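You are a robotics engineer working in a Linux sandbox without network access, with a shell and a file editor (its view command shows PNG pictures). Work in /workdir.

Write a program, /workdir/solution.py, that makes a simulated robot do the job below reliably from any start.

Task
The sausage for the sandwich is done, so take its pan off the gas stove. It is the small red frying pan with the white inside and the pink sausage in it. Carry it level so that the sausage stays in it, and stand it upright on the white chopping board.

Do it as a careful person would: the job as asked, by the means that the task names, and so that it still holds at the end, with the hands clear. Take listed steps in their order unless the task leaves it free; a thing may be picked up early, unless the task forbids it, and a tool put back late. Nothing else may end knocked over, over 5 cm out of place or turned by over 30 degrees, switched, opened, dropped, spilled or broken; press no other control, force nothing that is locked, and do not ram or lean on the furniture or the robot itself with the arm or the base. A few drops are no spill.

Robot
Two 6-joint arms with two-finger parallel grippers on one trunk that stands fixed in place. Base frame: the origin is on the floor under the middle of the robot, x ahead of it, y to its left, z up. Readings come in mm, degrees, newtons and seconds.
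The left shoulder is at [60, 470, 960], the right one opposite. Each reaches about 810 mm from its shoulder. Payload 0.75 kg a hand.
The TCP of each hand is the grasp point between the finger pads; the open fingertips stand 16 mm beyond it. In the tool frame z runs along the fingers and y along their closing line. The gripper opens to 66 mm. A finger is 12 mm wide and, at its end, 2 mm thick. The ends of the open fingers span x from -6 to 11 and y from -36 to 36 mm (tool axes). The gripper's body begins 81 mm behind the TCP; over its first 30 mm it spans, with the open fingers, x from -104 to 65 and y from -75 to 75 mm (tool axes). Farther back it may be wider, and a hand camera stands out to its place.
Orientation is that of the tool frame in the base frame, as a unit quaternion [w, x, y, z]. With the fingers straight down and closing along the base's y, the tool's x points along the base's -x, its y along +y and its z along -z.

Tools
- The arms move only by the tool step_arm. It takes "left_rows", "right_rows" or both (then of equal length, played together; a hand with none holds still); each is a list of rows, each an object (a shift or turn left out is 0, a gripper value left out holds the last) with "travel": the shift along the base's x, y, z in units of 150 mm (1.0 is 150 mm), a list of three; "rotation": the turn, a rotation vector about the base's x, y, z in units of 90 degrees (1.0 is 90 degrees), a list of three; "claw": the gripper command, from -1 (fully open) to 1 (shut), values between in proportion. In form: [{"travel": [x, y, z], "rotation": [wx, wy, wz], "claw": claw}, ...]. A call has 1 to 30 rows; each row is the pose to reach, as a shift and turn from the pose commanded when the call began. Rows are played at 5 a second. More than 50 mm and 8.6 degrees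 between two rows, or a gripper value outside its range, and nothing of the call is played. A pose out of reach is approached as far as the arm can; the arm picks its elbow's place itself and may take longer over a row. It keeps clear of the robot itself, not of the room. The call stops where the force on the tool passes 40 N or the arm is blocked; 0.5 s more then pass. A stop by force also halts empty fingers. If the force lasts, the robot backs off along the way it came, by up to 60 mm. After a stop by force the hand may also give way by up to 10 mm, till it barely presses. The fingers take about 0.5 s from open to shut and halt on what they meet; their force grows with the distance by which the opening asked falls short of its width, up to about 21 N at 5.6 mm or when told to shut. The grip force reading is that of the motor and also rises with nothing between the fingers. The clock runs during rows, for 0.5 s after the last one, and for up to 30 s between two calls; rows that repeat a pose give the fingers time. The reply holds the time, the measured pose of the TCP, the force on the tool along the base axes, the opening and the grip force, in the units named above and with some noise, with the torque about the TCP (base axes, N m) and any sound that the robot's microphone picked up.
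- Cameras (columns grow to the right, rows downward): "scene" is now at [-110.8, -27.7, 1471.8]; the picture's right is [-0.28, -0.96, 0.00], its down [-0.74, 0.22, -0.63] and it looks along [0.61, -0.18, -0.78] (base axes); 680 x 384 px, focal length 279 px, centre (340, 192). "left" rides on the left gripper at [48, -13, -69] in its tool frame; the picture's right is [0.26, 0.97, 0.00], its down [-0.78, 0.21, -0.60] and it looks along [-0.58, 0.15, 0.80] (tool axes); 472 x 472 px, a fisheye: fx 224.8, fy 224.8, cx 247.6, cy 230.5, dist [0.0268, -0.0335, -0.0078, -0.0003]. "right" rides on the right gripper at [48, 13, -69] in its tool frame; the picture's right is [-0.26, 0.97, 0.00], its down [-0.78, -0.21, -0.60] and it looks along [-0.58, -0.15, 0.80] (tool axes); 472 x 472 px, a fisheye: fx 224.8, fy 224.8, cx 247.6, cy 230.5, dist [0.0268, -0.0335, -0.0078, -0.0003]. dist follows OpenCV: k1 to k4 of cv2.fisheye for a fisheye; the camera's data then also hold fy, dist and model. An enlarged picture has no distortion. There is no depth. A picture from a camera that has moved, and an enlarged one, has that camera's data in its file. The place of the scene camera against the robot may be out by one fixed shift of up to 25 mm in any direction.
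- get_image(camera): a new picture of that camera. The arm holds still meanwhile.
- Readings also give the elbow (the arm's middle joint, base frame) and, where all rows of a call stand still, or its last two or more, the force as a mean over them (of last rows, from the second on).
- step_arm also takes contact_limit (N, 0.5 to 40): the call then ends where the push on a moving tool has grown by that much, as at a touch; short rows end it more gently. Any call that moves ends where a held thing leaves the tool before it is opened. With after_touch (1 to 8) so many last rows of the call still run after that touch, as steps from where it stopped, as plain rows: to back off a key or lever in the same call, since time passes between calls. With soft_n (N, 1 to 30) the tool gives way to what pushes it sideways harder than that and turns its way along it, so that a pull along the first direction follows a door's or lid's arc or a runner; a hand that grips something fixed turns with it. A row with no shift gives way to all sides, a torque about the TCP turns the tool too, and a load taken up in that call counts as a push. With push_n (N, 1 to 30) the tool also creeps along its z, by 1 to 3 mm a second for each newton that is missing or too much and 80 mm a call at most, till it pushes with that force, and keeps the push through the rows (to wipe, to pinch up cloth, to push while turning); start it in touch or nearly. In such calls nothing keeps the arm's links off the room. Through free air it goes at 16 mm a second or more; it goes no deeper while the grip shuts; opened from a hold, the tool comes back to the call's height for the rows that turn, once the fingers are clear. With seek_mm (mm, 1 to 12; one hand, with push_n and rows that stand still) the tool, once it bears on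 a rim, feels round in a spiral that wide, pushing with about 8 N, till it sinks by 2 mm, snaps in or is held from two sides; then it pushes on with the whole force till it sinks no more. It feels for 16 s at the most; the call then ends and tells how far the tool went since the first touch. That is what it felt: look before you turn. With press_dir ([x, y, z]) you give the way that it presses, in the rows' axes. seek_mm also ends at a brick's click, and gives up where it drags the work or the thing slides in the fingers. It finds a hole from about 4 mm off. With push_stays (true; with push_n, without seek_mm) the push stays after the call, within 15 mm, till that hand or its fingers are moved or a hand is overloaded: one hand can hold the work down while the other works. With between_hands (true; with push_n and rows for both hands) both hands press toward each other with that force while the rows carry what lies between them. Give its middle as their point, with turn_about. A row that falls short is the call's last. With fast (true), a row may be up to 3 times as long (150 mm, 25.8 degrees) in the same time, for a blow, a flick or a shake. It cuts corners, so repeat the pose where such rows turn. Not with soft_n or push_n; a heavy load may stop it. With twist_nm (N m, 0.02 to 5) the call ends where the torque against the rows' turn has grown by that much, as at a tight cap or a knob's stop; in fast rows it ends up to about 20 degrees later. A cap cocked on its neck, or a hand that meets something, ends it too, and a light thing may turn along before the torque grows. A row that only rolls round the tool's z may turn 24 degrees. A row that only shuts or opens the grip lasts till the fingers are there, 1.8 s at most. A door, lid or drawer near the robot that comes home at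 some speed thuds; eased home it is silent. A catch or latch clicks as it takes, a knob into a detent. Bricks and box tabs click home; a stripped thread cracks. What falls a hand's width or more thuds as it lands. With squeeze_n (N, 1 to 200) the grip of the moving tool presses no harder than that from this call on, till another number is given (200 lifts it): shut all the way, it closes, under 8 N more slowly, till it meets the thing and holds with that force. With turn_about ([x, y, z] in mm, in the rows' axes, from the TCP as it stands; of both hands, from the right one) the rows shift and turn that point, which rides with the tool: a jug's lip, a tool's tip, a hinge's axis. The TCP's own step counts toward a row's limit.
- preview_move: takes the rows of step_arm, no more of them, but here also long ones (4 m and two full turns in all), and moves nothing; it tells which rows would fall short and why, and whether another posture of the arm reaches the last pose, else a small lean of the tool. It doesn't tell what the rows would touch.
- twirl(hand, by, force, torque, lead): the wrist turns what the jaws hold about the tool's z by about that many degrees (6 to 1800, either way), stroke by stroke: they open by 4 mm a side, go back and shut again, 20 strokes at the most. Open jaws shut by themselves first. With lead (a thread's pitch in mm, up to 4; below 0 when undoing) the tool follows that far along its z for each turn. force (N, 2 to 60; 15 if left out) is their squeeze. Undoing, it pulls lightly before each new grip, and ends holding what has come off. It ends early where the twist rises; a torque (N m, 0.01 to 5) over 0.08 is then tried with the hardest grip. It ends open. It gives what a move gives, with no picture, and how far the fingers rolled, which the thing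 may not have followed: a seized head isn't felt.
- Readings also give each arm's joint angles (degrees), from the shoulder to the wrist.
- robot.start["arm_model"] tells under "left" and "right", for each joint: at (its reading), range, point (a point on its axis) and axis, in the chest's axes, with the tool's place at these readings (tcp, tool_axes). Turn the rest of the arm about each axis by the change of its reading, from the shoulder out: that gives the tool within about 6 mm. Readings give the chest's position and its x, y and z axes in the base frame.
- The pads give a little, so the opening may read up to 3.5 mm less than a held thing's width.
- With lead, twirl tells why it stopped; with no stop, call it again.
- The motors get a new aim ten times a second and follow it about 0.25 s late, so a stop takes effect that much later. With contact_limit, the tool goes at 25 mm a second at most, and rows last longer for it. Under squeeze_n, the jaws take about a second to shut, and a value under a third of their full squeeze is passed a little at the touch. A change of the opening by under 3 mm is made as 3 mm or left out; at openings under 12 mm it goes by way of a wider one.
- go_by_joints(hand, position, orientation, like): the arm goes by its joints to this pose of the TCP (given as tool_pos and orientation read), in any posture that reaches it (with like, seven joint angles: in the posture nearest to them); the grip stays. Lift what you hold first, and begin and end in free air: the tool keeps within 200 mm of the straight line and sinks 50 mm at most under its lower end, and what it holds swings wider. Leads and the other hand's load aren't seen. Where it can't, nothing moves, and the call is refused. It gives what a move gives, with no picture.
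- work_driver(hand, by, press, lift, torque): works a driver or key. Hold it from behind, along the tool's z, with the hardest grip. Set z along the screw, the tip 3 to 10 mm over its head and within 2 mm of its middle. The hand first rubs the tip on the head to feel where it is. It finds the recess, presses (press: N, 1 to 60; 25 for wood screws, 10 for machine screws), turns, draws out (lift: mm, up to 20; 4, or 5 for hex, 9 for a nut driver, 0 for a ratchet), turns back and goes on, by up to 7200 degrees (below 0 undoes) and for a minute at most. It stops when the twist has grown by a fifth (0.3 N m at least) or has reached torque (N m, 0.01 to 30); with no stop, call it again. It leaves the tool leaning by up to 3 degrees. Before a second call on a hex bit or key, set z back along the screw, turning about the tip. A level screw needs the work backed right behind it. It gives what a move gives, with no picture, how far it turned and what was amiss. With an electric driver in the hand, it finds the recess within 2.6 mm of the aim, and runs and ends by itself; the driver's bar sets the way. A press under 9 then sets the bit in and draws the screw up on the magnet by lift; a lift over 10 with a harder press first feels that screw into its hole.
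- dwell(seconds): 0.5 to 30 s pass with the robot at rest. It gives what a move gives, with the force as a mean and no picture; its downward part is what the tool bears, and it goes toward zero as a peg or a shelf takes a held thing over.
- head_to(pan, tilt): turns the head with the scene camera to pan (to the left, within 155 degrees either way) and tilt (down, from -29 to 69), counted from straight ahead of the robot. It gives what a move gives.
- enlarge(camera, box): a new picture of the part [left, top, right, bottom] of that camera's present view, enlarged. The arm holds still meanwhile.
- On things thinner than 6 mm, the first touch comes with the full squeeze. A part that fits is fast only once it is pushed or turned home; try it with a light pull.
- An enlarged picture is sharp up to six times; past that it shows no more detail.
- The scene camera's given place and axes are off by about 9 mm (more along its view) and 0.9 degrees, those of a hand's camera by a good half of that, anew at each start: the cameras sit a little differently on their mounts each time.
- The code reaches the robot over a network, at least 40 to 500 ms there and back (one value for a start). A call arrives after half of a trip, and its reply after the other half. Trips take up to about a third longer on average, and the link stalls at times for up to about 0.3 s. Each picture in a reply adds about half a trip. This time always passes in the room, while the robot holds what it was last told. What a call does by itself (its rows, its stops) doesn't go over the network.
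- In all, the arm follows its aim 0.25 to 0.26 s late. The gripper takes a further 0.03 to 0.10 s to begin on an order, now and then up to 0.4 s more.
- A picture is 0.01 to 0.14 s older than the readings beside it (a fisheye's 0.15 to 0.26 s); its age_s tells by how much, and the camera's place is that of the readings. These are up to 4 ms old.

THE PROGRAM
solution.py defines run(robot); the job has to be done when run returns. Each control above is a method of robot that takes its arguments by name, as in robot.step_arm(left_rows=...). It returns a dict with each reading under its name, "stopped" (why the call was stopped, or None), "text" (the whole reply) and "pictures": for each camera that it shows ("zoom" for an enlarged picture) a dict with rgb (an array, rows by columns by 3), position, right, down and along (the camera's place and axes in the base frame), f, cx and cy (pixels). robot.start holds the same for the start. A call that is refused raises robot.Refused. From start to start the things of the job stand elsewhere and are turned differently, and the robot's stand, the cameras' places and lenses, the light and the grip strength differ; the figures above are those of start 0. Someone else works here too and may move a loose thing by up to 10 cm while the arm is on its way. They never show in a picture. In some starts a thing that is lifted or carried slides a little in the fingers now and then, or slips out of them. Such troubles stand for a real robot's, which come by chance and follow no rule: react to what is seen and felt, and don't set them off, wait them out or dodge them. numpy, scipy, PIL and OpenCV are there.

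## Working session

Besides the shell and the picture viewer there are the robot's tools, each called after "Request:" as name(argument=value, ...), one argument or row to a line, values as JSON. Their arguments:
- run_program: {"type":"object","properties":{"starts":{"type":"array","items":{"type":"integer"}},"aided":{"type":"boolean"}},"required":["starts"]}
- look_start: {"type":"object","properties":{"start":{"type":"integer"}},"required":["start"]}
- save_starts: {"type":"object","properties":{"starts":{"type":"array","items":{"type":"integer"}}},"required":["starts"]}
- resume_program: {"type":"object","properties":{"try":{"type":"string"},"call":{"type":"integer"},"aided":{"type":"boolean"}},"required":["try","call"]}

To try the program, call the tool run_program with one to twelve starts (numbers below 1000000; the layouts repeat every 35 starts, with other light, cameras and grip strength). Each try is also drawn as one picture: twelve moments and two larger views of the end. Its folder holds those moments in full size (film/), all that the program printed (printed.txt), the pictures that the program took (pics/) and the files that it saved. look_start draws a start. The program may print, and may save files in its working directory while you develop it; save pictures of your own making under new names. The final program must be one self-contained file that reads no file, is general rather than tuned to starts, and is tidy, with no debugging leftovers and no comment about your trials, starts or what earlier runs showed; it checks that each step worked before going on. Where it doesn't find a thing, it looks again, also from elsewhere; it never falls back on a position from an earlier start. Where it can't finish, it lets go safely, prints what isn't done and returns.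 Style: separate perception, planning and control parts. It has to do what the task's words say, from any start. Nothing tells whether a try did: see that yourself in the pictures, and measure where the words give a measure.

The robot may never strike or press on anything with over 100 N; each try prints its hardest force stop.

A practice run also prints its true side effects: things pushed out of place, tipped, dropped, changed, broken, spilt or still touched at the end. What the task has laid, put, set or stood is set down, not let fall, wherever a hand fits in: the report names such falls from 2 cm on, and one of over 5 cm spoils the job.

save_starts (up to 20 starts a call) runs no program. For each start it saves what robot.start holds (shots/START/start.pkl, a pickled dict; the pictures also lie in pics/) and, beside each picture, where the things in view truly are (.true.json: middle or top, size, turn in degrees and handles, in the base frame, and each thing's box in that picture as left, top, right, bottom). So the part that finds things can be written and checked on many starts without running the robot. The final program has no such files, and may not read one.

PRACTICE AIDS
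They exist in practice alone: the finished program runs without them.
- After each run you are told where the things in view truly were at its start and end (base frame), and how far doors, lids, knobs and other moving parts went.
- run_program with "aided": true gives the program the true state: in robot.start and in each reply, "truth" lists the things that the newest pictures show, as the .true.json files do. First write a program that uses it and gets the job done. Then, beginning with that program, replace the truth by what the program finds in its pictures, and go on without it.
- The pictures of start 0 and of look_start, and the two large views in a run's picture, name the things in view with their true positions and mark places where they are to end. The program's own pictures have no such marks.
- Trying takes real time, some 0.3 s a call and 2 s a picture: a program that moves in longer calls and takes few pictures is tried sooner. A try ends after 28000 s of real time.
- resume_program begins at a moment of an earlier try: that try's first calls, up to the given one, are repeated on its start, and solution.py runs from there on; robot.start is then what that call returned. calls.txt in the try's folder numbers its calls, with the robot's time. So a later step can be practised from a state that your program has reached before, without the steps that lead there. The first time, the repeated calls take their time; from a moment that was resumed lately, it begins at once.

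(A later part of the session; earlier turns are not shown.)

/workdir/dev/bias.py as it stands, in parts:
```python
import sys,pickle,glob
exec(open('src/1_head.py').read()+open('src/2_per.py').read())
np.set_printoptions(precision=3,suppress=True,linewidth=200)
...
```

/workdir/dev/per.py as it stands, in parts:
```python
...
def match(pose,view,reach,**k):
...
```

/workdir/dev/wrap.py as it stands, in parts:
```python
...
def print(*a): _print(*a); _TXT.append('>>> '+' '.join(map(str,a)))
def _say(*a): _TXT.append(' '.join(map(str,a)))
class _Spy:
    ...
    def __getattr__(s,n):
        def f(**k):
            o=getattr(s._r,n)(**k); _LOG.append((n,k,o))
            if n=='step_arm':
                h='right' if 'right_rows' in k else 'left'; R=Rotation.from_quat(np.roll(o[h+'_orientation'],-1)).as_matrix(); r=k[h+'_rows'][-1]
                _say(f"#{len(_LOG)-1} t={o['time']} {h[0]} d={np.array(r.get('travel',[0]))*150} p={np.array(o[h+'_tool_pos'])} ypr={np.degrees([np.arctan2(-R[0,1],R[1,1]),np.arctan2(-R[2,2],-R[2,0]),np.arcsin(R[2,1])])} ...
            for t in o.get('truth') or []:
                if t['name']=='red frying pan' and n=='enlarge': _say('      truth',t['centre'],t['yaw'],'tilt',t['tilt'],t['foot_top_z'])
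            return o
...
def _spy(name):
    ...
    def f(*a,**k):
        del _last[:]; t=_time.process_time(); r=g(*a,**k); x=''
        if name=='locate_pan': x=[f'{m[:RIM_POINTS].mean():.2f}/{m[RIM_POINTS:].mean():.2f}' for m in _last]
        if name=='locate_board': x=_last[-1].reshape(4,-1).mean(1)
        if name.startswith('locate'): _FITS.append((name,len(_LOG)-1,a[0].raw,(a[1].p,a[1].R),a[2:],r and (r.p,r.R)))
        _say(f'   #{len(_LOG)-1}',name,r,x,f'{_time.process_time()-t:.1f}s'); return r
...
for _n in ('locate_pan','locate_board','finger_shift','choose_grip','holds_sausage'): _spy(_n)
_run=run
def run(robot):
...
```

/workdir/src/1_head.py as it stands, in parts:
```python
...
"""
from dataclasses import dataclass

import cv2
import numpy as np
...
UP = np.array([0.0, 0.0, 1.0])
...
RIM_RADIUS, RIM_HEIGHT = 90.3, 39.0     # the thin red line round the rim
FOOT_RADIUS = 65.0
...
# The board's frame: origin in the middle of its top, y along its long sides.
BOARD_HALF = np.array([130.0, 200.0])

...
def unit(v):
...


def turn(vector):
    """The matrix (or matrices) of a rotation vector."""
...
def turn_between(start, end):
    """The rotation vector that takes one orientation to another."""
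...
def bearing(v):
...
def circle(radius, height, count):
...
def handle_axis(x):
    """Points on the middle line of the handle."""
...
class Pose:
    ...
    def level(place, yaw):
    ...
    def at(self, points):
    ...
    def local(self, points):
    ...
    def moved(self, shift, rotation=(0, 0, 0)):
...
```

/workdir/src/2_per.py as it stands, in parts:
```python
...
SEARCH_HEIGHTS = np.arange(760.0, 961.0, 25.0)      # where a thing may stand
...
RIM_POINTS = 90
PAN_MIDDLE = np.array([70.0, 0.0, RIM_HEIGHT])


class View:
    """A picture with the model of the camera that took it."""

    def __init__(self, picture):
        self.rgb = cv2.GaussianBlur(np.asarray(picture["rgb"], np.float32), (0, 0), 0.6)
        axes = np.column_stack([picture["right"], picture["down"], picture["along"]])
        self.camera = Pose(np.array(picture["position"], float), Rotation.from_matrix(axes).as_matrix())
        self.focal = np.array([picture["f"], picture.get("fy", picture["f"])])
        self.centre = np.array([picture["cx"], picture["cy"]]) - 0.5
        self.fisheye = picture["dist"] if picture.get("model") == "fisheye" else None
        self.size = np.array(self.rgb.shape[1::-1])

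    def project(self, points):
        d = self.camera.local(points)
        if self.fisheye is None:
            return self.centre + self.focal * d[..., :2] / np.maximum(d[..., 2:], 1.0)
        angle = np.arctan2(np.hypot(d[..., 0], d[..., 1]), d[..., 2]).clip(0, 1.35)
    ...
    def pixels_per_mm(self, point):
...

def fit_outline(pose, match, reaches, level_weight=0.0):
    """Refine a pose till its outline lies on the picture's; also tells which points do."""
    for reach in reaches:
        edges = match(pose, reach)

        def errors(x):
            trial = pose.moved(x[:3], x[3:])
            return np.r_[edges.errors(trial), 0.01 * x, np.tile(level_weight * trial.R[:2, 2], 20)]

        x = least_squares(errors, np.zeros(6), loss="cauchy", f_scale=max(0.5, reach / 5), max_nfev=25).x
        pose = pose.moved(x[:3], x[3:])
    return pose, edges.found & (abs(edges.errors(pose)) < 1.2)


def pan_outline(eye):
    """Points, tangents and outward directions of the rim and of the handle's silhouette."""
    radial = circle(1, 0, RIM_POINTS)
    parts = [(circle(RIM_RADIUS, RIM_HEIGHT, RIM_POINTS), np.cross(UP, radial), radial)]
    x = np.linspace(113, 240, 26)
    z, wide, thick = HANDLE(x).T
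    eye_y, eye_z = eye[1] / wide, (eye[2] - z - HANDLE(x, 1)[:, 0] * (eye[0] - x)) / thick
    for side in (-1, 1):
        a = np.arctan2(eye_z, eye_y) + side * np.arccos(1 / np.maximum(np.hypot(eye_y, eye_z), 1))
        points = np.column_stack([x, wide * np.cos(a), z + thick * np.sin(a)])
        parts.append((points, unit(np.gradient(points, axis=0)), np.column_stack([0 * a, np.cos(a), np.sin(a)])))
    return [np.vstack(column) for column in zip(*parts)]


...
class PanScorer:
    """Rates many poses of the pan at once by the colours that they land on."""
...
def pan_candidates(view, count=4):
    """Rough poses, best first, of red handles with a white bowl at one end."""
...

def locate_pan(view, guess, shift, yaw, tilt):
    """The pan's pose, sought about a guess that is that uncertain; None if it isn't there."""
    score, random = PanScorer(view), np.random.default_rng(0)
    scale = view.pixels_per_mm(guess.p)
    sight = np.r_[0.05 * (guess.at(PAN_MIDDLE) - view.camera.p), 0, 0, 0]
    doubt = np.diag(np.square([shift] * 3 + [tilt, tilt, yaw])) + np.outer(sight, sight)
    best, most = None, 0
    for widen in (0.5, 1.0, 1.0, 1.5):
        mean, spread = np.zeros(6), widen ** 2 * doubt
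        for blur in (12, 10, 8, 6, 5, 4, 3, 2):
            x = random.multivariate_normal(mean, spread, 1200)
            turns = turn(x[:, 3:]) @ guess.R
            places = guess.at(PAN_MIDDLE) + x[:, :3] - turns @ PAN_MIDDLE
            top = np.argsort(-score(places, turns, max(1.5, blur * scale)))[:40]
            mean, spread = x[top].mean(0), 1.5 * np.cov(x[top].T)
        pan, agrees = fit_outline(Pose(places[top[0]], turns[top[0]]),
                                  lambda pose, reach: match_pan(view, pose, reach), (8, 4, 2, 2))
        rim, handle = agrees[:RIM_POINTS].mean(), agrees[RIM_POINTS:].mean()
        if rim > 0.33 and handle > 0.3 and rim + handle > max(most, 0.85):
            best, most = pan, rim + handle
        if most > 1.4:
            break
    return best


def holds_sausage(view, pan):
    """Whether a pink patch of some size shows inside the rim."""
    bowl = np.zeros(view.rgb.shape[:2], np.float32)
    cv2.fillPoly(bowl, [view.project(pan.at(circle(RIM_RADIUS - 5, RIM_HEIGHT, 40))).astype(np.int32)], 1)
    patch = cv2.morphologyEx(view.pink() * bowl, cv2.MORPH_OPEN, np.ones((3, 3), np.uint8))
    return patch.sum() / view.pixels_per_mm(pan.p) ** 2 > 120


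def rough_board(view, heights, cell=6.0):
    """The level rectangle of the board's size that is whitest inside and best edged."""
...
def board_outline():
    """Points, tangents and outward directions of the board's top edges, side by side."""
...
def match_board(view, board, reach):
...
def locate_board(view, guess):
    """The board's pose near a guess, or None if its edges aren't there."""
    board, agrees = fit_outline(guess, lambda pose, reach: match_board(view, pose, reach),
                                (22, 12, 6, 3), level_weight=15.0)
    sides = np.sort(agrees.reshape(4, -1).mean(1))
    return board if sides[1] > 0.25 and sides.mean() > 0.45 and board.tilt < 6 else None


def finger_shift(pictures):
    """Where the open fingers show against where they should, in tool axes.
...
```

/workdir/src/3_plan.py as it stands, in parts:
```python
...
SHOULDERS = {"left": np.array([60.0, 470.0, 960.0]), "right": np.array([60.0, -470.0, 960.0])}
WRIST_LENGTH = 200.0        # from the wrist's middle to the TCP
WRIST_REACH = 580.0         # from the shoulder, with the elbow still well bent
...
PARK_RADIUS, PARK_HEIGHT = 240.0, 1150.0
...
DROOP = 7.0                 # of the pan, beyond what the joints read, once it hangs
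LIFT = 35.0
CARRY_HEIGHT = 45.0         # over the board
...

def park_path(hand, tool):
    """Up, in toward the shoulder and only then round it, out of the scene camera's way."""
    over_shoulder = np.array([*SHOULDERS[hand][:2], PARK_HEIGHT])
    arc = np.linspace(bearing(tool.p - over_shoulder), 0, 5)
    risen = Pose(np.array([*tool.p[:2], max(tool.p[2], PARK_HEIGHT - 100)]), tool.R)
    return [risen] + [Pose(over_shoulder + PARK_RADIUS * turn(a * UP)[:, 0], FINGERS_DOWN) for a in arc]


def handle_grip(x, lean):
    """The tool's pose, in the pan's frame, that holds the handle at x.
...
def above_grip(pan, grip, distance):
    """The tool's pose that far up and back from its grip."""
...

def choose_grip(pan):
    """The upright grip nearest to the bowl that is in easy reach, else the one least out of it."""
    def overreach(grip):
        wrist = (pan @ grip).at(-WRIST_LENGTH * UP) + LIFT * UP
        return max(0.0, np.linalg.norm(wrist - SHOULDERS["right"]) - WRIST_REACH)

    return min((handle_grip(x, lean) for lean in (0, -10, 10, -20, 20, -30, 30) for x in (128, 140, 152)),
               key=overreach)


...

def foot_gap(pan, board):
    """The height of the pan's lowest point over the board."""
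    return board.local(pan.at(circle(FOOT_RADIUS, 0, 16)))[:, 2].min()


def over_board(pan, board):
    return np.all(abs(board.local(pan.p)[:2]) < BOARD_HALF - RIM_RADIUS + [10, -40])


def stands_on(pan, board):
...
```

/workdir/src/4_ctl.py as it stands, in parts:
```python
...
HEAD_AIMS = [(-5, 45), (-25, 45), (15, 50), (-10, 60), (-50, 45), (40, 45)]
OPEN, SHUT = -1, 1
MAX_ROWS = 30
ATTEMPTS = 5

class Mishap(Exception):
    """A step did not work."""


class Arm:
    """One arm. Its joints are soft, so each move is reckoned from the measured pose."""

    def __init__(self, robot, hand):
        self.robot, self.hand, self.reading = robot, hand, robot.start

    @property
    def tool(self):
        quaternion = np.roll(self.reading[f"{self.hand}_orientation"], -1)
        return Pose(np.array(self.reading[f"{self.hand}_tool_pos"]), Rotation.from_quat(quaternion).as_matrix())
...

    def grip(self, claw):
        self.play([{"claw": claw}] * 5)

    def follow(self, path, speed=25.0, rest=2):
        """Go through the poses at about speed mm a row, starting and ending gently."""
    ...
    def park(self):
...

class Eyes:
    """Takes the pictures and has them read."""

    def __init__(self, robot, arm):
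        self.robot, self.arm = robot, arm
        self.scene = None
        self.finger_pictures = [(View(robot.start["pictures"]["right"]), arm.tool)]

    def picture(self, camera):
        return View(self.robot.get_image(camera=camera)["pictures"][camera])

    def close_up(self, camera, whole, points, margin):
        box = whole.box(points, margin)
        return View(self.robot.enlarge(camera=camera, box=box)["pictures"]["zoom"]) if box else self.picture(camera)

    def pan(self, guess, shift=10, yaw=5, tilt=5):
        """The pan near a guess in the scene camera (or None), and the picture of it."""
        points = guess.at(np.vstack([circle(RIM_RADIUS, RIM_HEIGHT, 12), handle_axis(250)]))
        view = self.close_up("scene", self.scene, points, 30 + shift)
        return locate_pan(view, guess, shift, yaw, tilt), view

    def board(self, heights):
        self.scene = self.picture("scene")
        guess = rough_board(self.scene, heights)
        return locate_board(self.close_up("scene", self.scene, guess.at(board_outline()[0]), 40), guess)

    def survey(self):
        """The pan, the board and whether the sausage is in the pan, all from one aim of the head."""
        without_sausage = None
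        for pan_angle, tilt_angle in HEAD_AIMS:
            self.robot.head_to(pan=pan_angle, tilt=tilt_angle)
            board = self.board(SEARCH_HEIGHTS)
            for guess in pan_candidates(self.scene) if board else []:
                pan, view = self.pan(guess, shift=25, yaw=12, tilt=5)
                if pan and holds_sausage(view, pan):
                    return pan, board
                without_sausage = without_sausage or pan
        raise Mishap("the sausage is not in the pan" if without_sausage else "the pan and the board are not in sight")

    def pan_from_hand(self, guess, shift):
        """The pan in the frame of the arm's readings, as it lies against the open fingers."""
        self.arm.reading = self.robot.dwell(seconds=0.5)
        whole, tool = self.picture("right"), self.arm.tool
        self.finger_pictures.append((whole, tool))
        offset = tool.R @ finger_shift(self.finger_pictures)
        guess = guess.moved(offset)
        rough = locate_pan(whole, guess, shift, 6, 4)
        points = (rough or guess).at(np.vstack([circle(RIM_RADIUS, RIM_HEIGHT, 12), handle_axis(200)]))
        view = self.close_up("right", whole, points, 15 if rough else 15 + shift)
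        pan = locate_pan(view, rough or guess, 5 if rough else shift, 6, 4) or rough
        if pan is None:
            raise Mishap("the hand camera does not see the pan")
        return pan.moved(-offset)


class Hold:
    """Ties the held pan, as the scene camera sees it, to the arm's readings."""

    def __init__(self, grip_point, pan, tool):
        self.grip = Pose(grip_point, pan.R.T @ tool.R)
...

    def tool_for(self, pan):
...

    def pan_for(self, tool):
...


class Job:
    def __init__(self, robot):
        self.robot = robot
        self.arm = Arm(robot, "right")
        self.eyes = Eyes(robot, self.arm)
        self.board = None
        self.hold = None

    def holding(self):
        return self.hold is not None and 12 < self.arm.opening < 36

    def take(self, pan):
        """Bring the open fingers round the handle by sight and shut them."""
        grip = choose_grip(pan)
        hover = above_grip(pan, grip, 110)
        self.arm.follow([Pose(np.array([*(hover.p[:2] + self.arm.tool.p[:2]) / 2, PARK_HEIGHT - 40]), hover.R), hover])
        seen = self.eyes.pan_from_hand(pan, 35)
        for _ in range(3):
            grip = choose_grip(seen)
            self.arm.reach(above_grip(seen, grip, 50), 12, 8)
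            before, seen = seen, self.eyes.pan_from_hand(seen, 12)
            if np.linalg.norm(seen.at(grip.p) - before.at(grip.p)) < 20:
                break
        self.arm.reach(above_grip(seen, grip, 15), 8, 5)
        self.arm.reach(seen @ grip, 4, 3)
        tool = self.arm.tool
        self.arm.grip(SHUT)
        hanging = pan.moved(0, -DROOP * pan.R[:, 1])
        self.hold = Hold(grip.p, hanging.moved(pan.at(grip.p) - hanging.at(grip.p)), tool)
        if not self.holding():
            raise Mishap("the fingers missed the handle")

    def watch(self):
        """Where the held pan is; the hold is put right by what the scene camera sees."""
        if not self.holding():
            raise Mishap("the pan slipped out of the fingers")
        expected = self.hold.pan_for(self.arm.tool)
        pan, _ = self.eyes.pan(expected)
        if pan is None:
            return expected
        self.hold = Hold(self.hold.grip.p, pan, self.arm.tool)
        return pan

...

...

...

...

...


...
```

View /workdir/runs/007_start1/film.png

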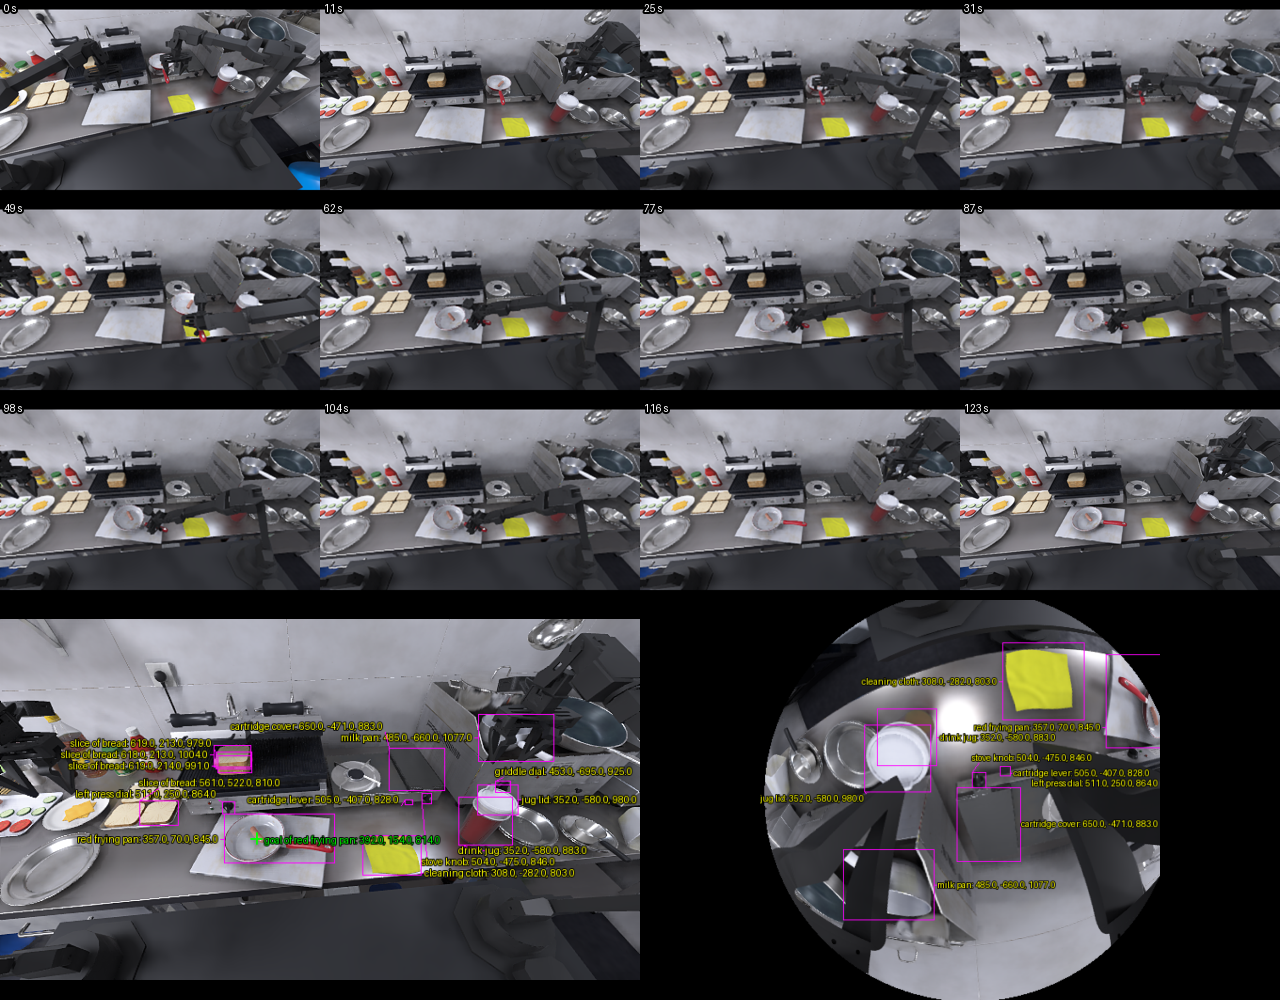

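```bash
cd /workdir && cp -r src /tmp/src_v1 && python3 - <<'E'
import re
def sub(path, old, new):
    s=open(path).read(); assert s.count(old)==1,(path,old,s.count(old)); open(path,'w').write(s.replace(old,new))
def between(path,a,b,new):
    s=open(path).read(); i=s.index(a); j=s.index(b,i); open(path,'w').write(s[:i]+new+s[j:])
sub('src/1_head.py',"BOARD_HALF = np.array([130.0, 200.0])","BOARD_HALF = np.array([128.3, 197.4])    # to where its edges round off")
P='src/2_per.py'
sub(P,'''PAN_MIDDLE = np.array([70.0, 0.0, RIM_HEIGHT])

''','''PAN_MIDDLE = np.array([70.0, 0.0, RIM_HEIGHT])


@dataclass
class Doubt:
    """How far a guess of the pan's pose may be out."""

    sideways: float
    height: float
    distance: float     # along the line of sight, on top of the other two
    yaw: float
    tilt: float

    def covariance(self, sight):
        along = np.r_[self.distance * unit(sight), 0, 0, 0]
        apart = [self.sideways, self.sideways, self.height, self.tilt, self.tilt, self.yaw]
        return np.diag(np.square(apart)) + np.outer(along, along)

''')
between(P,'def fit_outline','def pan_outline','''def fit_outline(pose, match, reaches, surprise):
    """Refine a pose till its outline lies on the picture's; also tells which points do.

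    surprise(pose) gives further errors, weighed like pixels, for what is known beforehand.
    """
    for reach in reaches:
        edges, scale = match(pose, reach), max(0.5, reach / 5)

        def errors(x):
            trial = pose.moved(x[:3], x[3:])
            miss = edges.errors(trial) / scale
            return np.r_[scale * np.sign(miss) * np.sqrt(np.log1p(miss ** 2)), 0.01 * x, surprise(trial)]

        x = least_squares(errors, np.zeros(6), max_nfev=25).x
        pose = pose.moved(x[:3], x[3:])
    return pose, edges.found & (abs(edges.errors(pose)) < 1.2)


''')
between(P,'def locate_pan','def holds_sausage','''def locate_pan(view, guess, doubt, handle_hidden=False):
    """The pan's pose, sought about a guess; None if it isn't there."""
    score, random = PanScorer(view), np.random.default_rng(0)
    middle, scale = guess.at(PAN_MIDDLE), view.pixels_per_mm(guess.p)
    covariance = doubt.covariance(middle - view.camera.p)
    weights = np.linalg.inv(np.linalg.cholesky(covariance))

    def surprise(pose):
        return weights @ np.r_[pose.at(PAN_MIDDLE) - middle, turn_between(guess.R, pose.R)]

    best, most = None, 0
    for widen in (0.5, 1.0, 1.0, 1.5):
        mean, spread = np.zeros(6), widen ** 2 * covariance
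        for blur in (12, 10, 8, 6, 5, 4, 3, 2):
            x = random.multivariate_normal(mean, spread, 1200)
            turns = turn(x[:, 3:]) @ guess.R
            places = middle + x[:, :3] - turns @ PAN_MIDDLE
            top = np.argsort(-score(places, turns, max(1.5, blur * scale)))[:40]
            mean, spread = x[top].mean(0), 1.5 * np.cov(x[top].T)
        pan, agrees = fit_outline(Pose(places[top[0]], turns[top[0]]), partial(match_pan, view), (8, 4, 2, 2), surprise)
        rim, handle = agrees[:RIM_POINTS].mean(), agrees[RIM_POINTS:].mean()
        if rim > 0.3 and (handle_hidden or handle > max(0.3, 0.85 - rim)) and rim + handle > most:
            best, most = pan, rim + handle
        if most > (0.9 if handle_hidden else 1.4):
            break
    return best


''')
sub(P,'''    board, agrees = fit_outline(guess, lambda pose, reach: match_board(view, pose, reach),
                                (22, 12, 6, 3), level_weight=15.0)
''','''    board, agrees = fit_outline(guess, partial(match_board, view), (22, 12, 6, 3), lambda pose: 60 * pose.R[:2, 2])
''')
sub('src/1_head.py',"from dataclasses import dataclass\n","from dataclasses import dataclass\nfrom functools import partial\n")

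P='src/3_plan.py'
between(P,'LIFT = 35.0','def park_path','''LIFT = 38.0
CARRY_HEIGHT = 50.0         # over the board
STAND_OFF = 25.0            # toward the robot, from what stands behind the board


''')
between(P,'def choose_grip','def foot_gap','''def overreach(tool):
    """How far a pose of the right tool lies beyond easy reach."""
    return max(0.0, np.linalg.norm(tool.at(-WRIST_LENGTH * UP) - SHOULDERS["right"]) - WRIST_REACH)


def choose_grip(pan):
    """The upright grip nearest to the bowl that is in easy reach, else the one least out of it."""
    return min((handle_grip(x, lean) for lean in (0, -10, 10, -20, 20, -30, 30) for x in (128, 140, 152)),
               key=lambda grip: overreach(pan.moved(LIFT * UP) @ grip))


def landing_pose(board, grip):
    """The pan as near the board's middle as is in easy reach, its handle toward the right shoulder."""
    toward = np.sign(board.local(SHOULDERS["right"]))
    places = [board.at(toward * [10, along, 0]) for along in range(-10, 60, 10)]
    return min((Pose.level(place, bearing(SHOULDERS["right"] - place)) for place in places),
               key=lambda pan: overreach(pan.moved(CARRY_HEIGHT * UP) @ grip))


def carry_path(pan, landing):
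    """Level poses of the pan: lifted, drawn out from between its neighbours, and over the board."""
    lifted = Pose.level([*pan.p[:2], max(pan.p[2] + LIFT, landing.p[2] + CARRY_HEIGHT)], pan.yaw)
    arrived = landing.moved(np.array([-STAND_OFF, 0, CARRY_HEIGHT]))
    return lifted, Pose.level([min(pan.p[0], arrived.p[0]), *lifted.p[1:]], pan.yaw), arrived


''')
sub(P,"    return np.all(abs(board.local(pan.p)[:2]) < BOARD_HALF - RIM_RADIUS + [10, -40])",
'''    """Whether the pan's foot lies well within the board's edges."""
    return np.all(abs(board.local(pan.p)[:2]) < BOARD_HALF - FOOT_RADIUS - [20, 70])''')

P='src/4_ctl.py'
between(P,'ATTEMPTS = 5','class Arm','''ATTEMPTS = 6
JOINT_SLACK = 45.0          # of a command, that the joints' friction may swallow

ROUGH = Doubt(sideways=25, height=25, distance=45, yaw=12, tilt=5)
FIRST_SIGHT = Doubt(sideways=35, height=30, distance=15, yaw=7, tilt=4)
SEEN_BEFORE = Doubt(sideways=12, height=10, distance=5, yaw=5, tilt=4)
STANDING = Doubt(sideways=22, height=2, distance=0, yaw=4, tilt=1)


class Mishap(Exception):
    """A step did not work."""


''')
between(P,'class Eyes','class Hold','''class Eyes:
    """Takes the pictures and has them read."""

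    def __init__(self, robot, arm):
        self.robot, self.arm = robot, arm
        self.scene = None
        self.finger_pictures = [(View(robot.start["pictures"]["right"]), arm.tool)]

    def picture(self, camera):
        return View(self.robot.get_image(camera=camera)["pictures"][camera])

    def close_up(self, camera, whole, points, margin):
        box = whole.box(points, margin)
        return View(self.robot.enlarge(camera=camera, box=box)["pictures"]["zoom"]) if box else self.picture(camera)

    def board(self, heights):
        self.scene = self.picture("scene")
        guess = rough_board(self.scene, heights)
        return locate_board(self.close_up("scene", self.scene, guess.at(board_outline()[0]), 40), guess)

    def survey(self):
        """The pan, the board and whether the sausage is in the pan, all from one aim of the head."""
        for pan_angle, tilt_angle in HEAD_AIMS:
            self.robot.head_to(pan=pan_angle, tilt=tilt_angle)
            board, empty_pan = self.board(SEARCH_HEIGHTS), None
            for guess in pan_candidates(self.scene) if board else []:
                view = self.close_up("scene", self.scene, pan_extent(guess, 250), 55)
                pan = locate_pan(view, guess, ROUGH)
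                if pan and holds_sausage(view, pan):
                    return pan, board, True
                empty_pan = empty_pan or pan
            if empty_pan:
                return empty_pan, board, False
        raise Mishap("the pan and the board are not in sight")

    def held_pan(self, guess, doubt):
        """The pan in the frame of the scene camera, with the hand on its handle; or None."""
        view = self.close_up("scene", self.scene, pan_extent(guess, 250), 30 + doubt.sideways)
        return locate_pan(view, guess, doubt, handle_hidden=True)

    def pan_from_hand(self, guess, doubt):
        """The pan in the frame of the arm's readings, as it lies against the open fingers."""
        self.arm.settle()
        whole, tool = self.picture("right"), self.arm.tool
        self.finger_pictures.append((whole, tool))
        offset = tool.R @ finger_shift(self.finger_pictures[:4])
        guess = guess.moved(offset)
        rough = locate_pan(whole, guess, doubt)
        if rough:
            guess, doubt = rough, SEEN_BEFORE
        view = self.close_up("right", whole, pan_extent(guess, 165), doubt.sideways)
        pan = locate_pan(view, guess, doubt) or rough
        if pan is None:
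            raise Mishap("the hand camera does not find the pan where it was")
        return pan.moved(-offset)


''')
sub(P,'''    def grip(self, claw):''','''    def settle(self):
        self.reading = self.robot.dwell(seconds=0.5)

    def grip(self, claw):''')
s=open(P).read(); s=s[:s.index('class Job')]+'''class Job:
    def __init__(self, robot):
        self.arm, self.other_arm = Arm(robot, "right"), Arm(robot, "left")
        self.eyes = Eyes(robot, self.arm)
        self.board = None
        self.hold = None

    def holding(self):
        return self.hold is not None and 12 < self.arm.opening < 36

    def approach(self, pan):
        """Bring the open fingers round the handle by sight; gives the pan as the hand saw it, and the grip."""
        hover = above_grip(pan, choose_grip(pan), 110)
        halfway = Pose(np.array([*(hover.p[:2] + self.arm.tool.p[:2]) / 2, PARK_HEIGHT - 40]), hover.R)
        self.arm.follow([halfway, hover])
        seen = self.eyes.pan_from_hand(pan, FIRST_SIGHT)
        for _ in range(3):
            grip = choose_grip(seen)
            self.arm.reach(above_grip(seen, grip, 50), 12, 8)
            before, seen = seen, self.eyes.pan_from_hand(seen, SEEN_BEFORE)
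            if np.linalg.norm(seen.at(grip.p) - before.at(grip.p)) < 20:
                break
        self.arm.reach(above_grip(seen, grip, 15), 8, 5)
        self.arm.reach(seen @ grip, 4, 3)
        return seen, grip

    def take(self, pan):
        """Grip the handle; gives the pan as it then stands."""
        seen, grip = self.approach(pan)
        tool = self.arm.tool
        self.arm.grip(SHUT)
        pan = pan.moved((seen.p - pan.p) * [1, 1, 0], (seen.yaw - pan.yaw) * UP)
        pan = self.eyes.held_pan(pan, STANDING) or pan
        hanging = pan.moved(0, -DROOP * pan.R[:, 1])
        self.hold = Hold(grip.p, hanging.moved(pan.at(grip.p) - hanging.at(grip.p)), tool)
        if not self.holding():
            raise Mishap("the fingers missed the handle")
        return pan

    def watch(self):
        """Where the held pan is; the hold is put right by what the scene camera sees."""
        if not self.holding():
            raise Mishap("the pan slipped out of the fingers")
        expected = self.hold.pan_for(self.arm.tool)
        pan = self.eyes.held_pan(expected, SEEN_BEFORE) or expected
        self.hold = Hold(self.hold.grip.p, pan, self.arm.tool)
        return pan

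    def bring(self, target, speed, tolerance):
        """Move the held pan to a pose and see that it is there and level."""
        for _ in range(3):
            self.arm.reach(self.hold.tool_for(target), speed, 6)
            pan = self.watch()
            if np.linalg.norm(pan.p - target.p) < tolerance and pan.tilt < 4:
                return
            speed = 5

    def carry(self, pan):
        """Take the pan from where it stood to over the middle of the board."""
        lifted, drawn_out, arrived = carry_path(pan, landing_pose(self.board, self.hold.grip))
        self.bring(lifted, 4, 15)
        self.bring(drawn_out, 14, 25)
        self.bring(arrived, 14, 30)
        self.board = self.eyes.board([self.board.p[2]]) or self.board
        self.bring(landing_pose(self.board, self.hold.grip).moved(LANDING_HEIGHT * UP), 6, 12)

    def set_down(self):
        """Lower the pan step by step till it sinks no more."""
        gap, sinking, idle = foot_gap(self.hold.pan_for(self.arm.tool), self.board), False, 0.0
        while idle < JOINT_SLACK and not (idle > 0 and gap < (12 if sinking else 3)):
            step = np.clip(gap - 3, 5, 15)
            self.arm.follow([self.arm.tool.moved(-step * UP)], 3)
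            before, gap = gap, foot_gap(self.watch(), self.board)
            sunk = before - gap > 0.3 * step
            sinking, idle = sinking or sunk, 0.0 if sunk else idle + step

    def let_go(self):
        self.arm.grip(OPEN)
        self.hold = None
        tool = self.arm.tool
        self.arm.follow([tool.moved(100 * unit(UP - tool.R[:, 2]))], 10)

    def move_pan(self, pan):
        with noting_mishaps():
            pan = self.take(pan)
            for _ in range(3):
                with noting_mishaps():
                    if self.holding():
                        self.carry(pan)
                    break
            if self.holding():
                self.set_down()
        with noting_mishaps():
            self.let_go()

    def look(self):
        """Clear the view and find the pan; also tells whether the sausage is in it."""
        with noting_mishaps():
            self.arm.park()
        pan, self.board, sausage = self.eyes.survey()
        return pan, sausage

    def do(self):
        with noting_mishaps():
            self.other_arm.park()
        pan, sausage = self.look()
        for _ in range(ATTEMPTS):
            if stands_on(pan, self.board):
                break
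            self.move_pan(pan)
            pan, sausage = self.look()
        if not stands_on(pan, self.board):
            raise Mishap("the pan does not stand on the board")
        if not sausage:
            raise Mishap("the pan stands on the board, but no sausage shows in it")


def run(robot):
    try:
        Job(robot).do()
        print("The pan stands on the board, with the sausage in it.")
    except (Mishap, robot.Refused) as trouble:
        print(f"Not done: {trouble}.")
'''
open(P,'w').write(s)
sub(P,'''    """A step did not work."""

''','''    """A step did not work."""


@contextmanager
def noting_mishaps():
    """Cuts a step short where it goes wrong; what follows looks at how things then stand."""
    try:
        yield
    except Mishap as mishap:
        print(f"Trouble: {mishap}.")

''')
sub('src/1_head.py',"from dataclasses import","from contextlib import contextmanager\nfrom dataclasses import")
sub('src/3_plan.py',"CARRY_HEIGHT = 50.0         # over the board\n","CARRY_HEIGHT = 60.0         # over the board, on arriving\nLANDING_HEIGHT = 35.0       # and before the descent\n")
sub('src/2_per.py','def pan_outline(eye):','''def pan_extent(pan, handle_x):
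    """Points that span the bowl and the handle as far as handle_x."""
    return pan.at(np.vstack([circle(RIM_RADIUS, RIM_HEIGHT, 12), handle_axis(handle_x)]))


def pan_outline(eye):''')
sub('dev/wrap.py',"a[2:],r and","[vars(d) for d in a[2:]],r and")
sub('dev/wrap.py',"_run=run","""_fg=foot_gap
def foot_gap(p,b):
    g=_fg(p,b); _say(f'         gap {g:.1f} on board {b.local(p.p)}'); return g
_run=run""")
sub('dev/wrap.py',"""_say('      truth',t['centre'],t['yaw'],'tilt',t['tilt'],t['foot_top_z'])""","""_say('      truth',t['centre'],t['yaw'],'tilt',t['tilt'],t['foot_top_z'],[(b['top'],b['yaw']) for b in o['truth'] if 'chopping' in b['name']])""")
E
cat src/*.py dev/wrap.py > solution.py && python3 -c "import solution"
```

```text
(no output)
```

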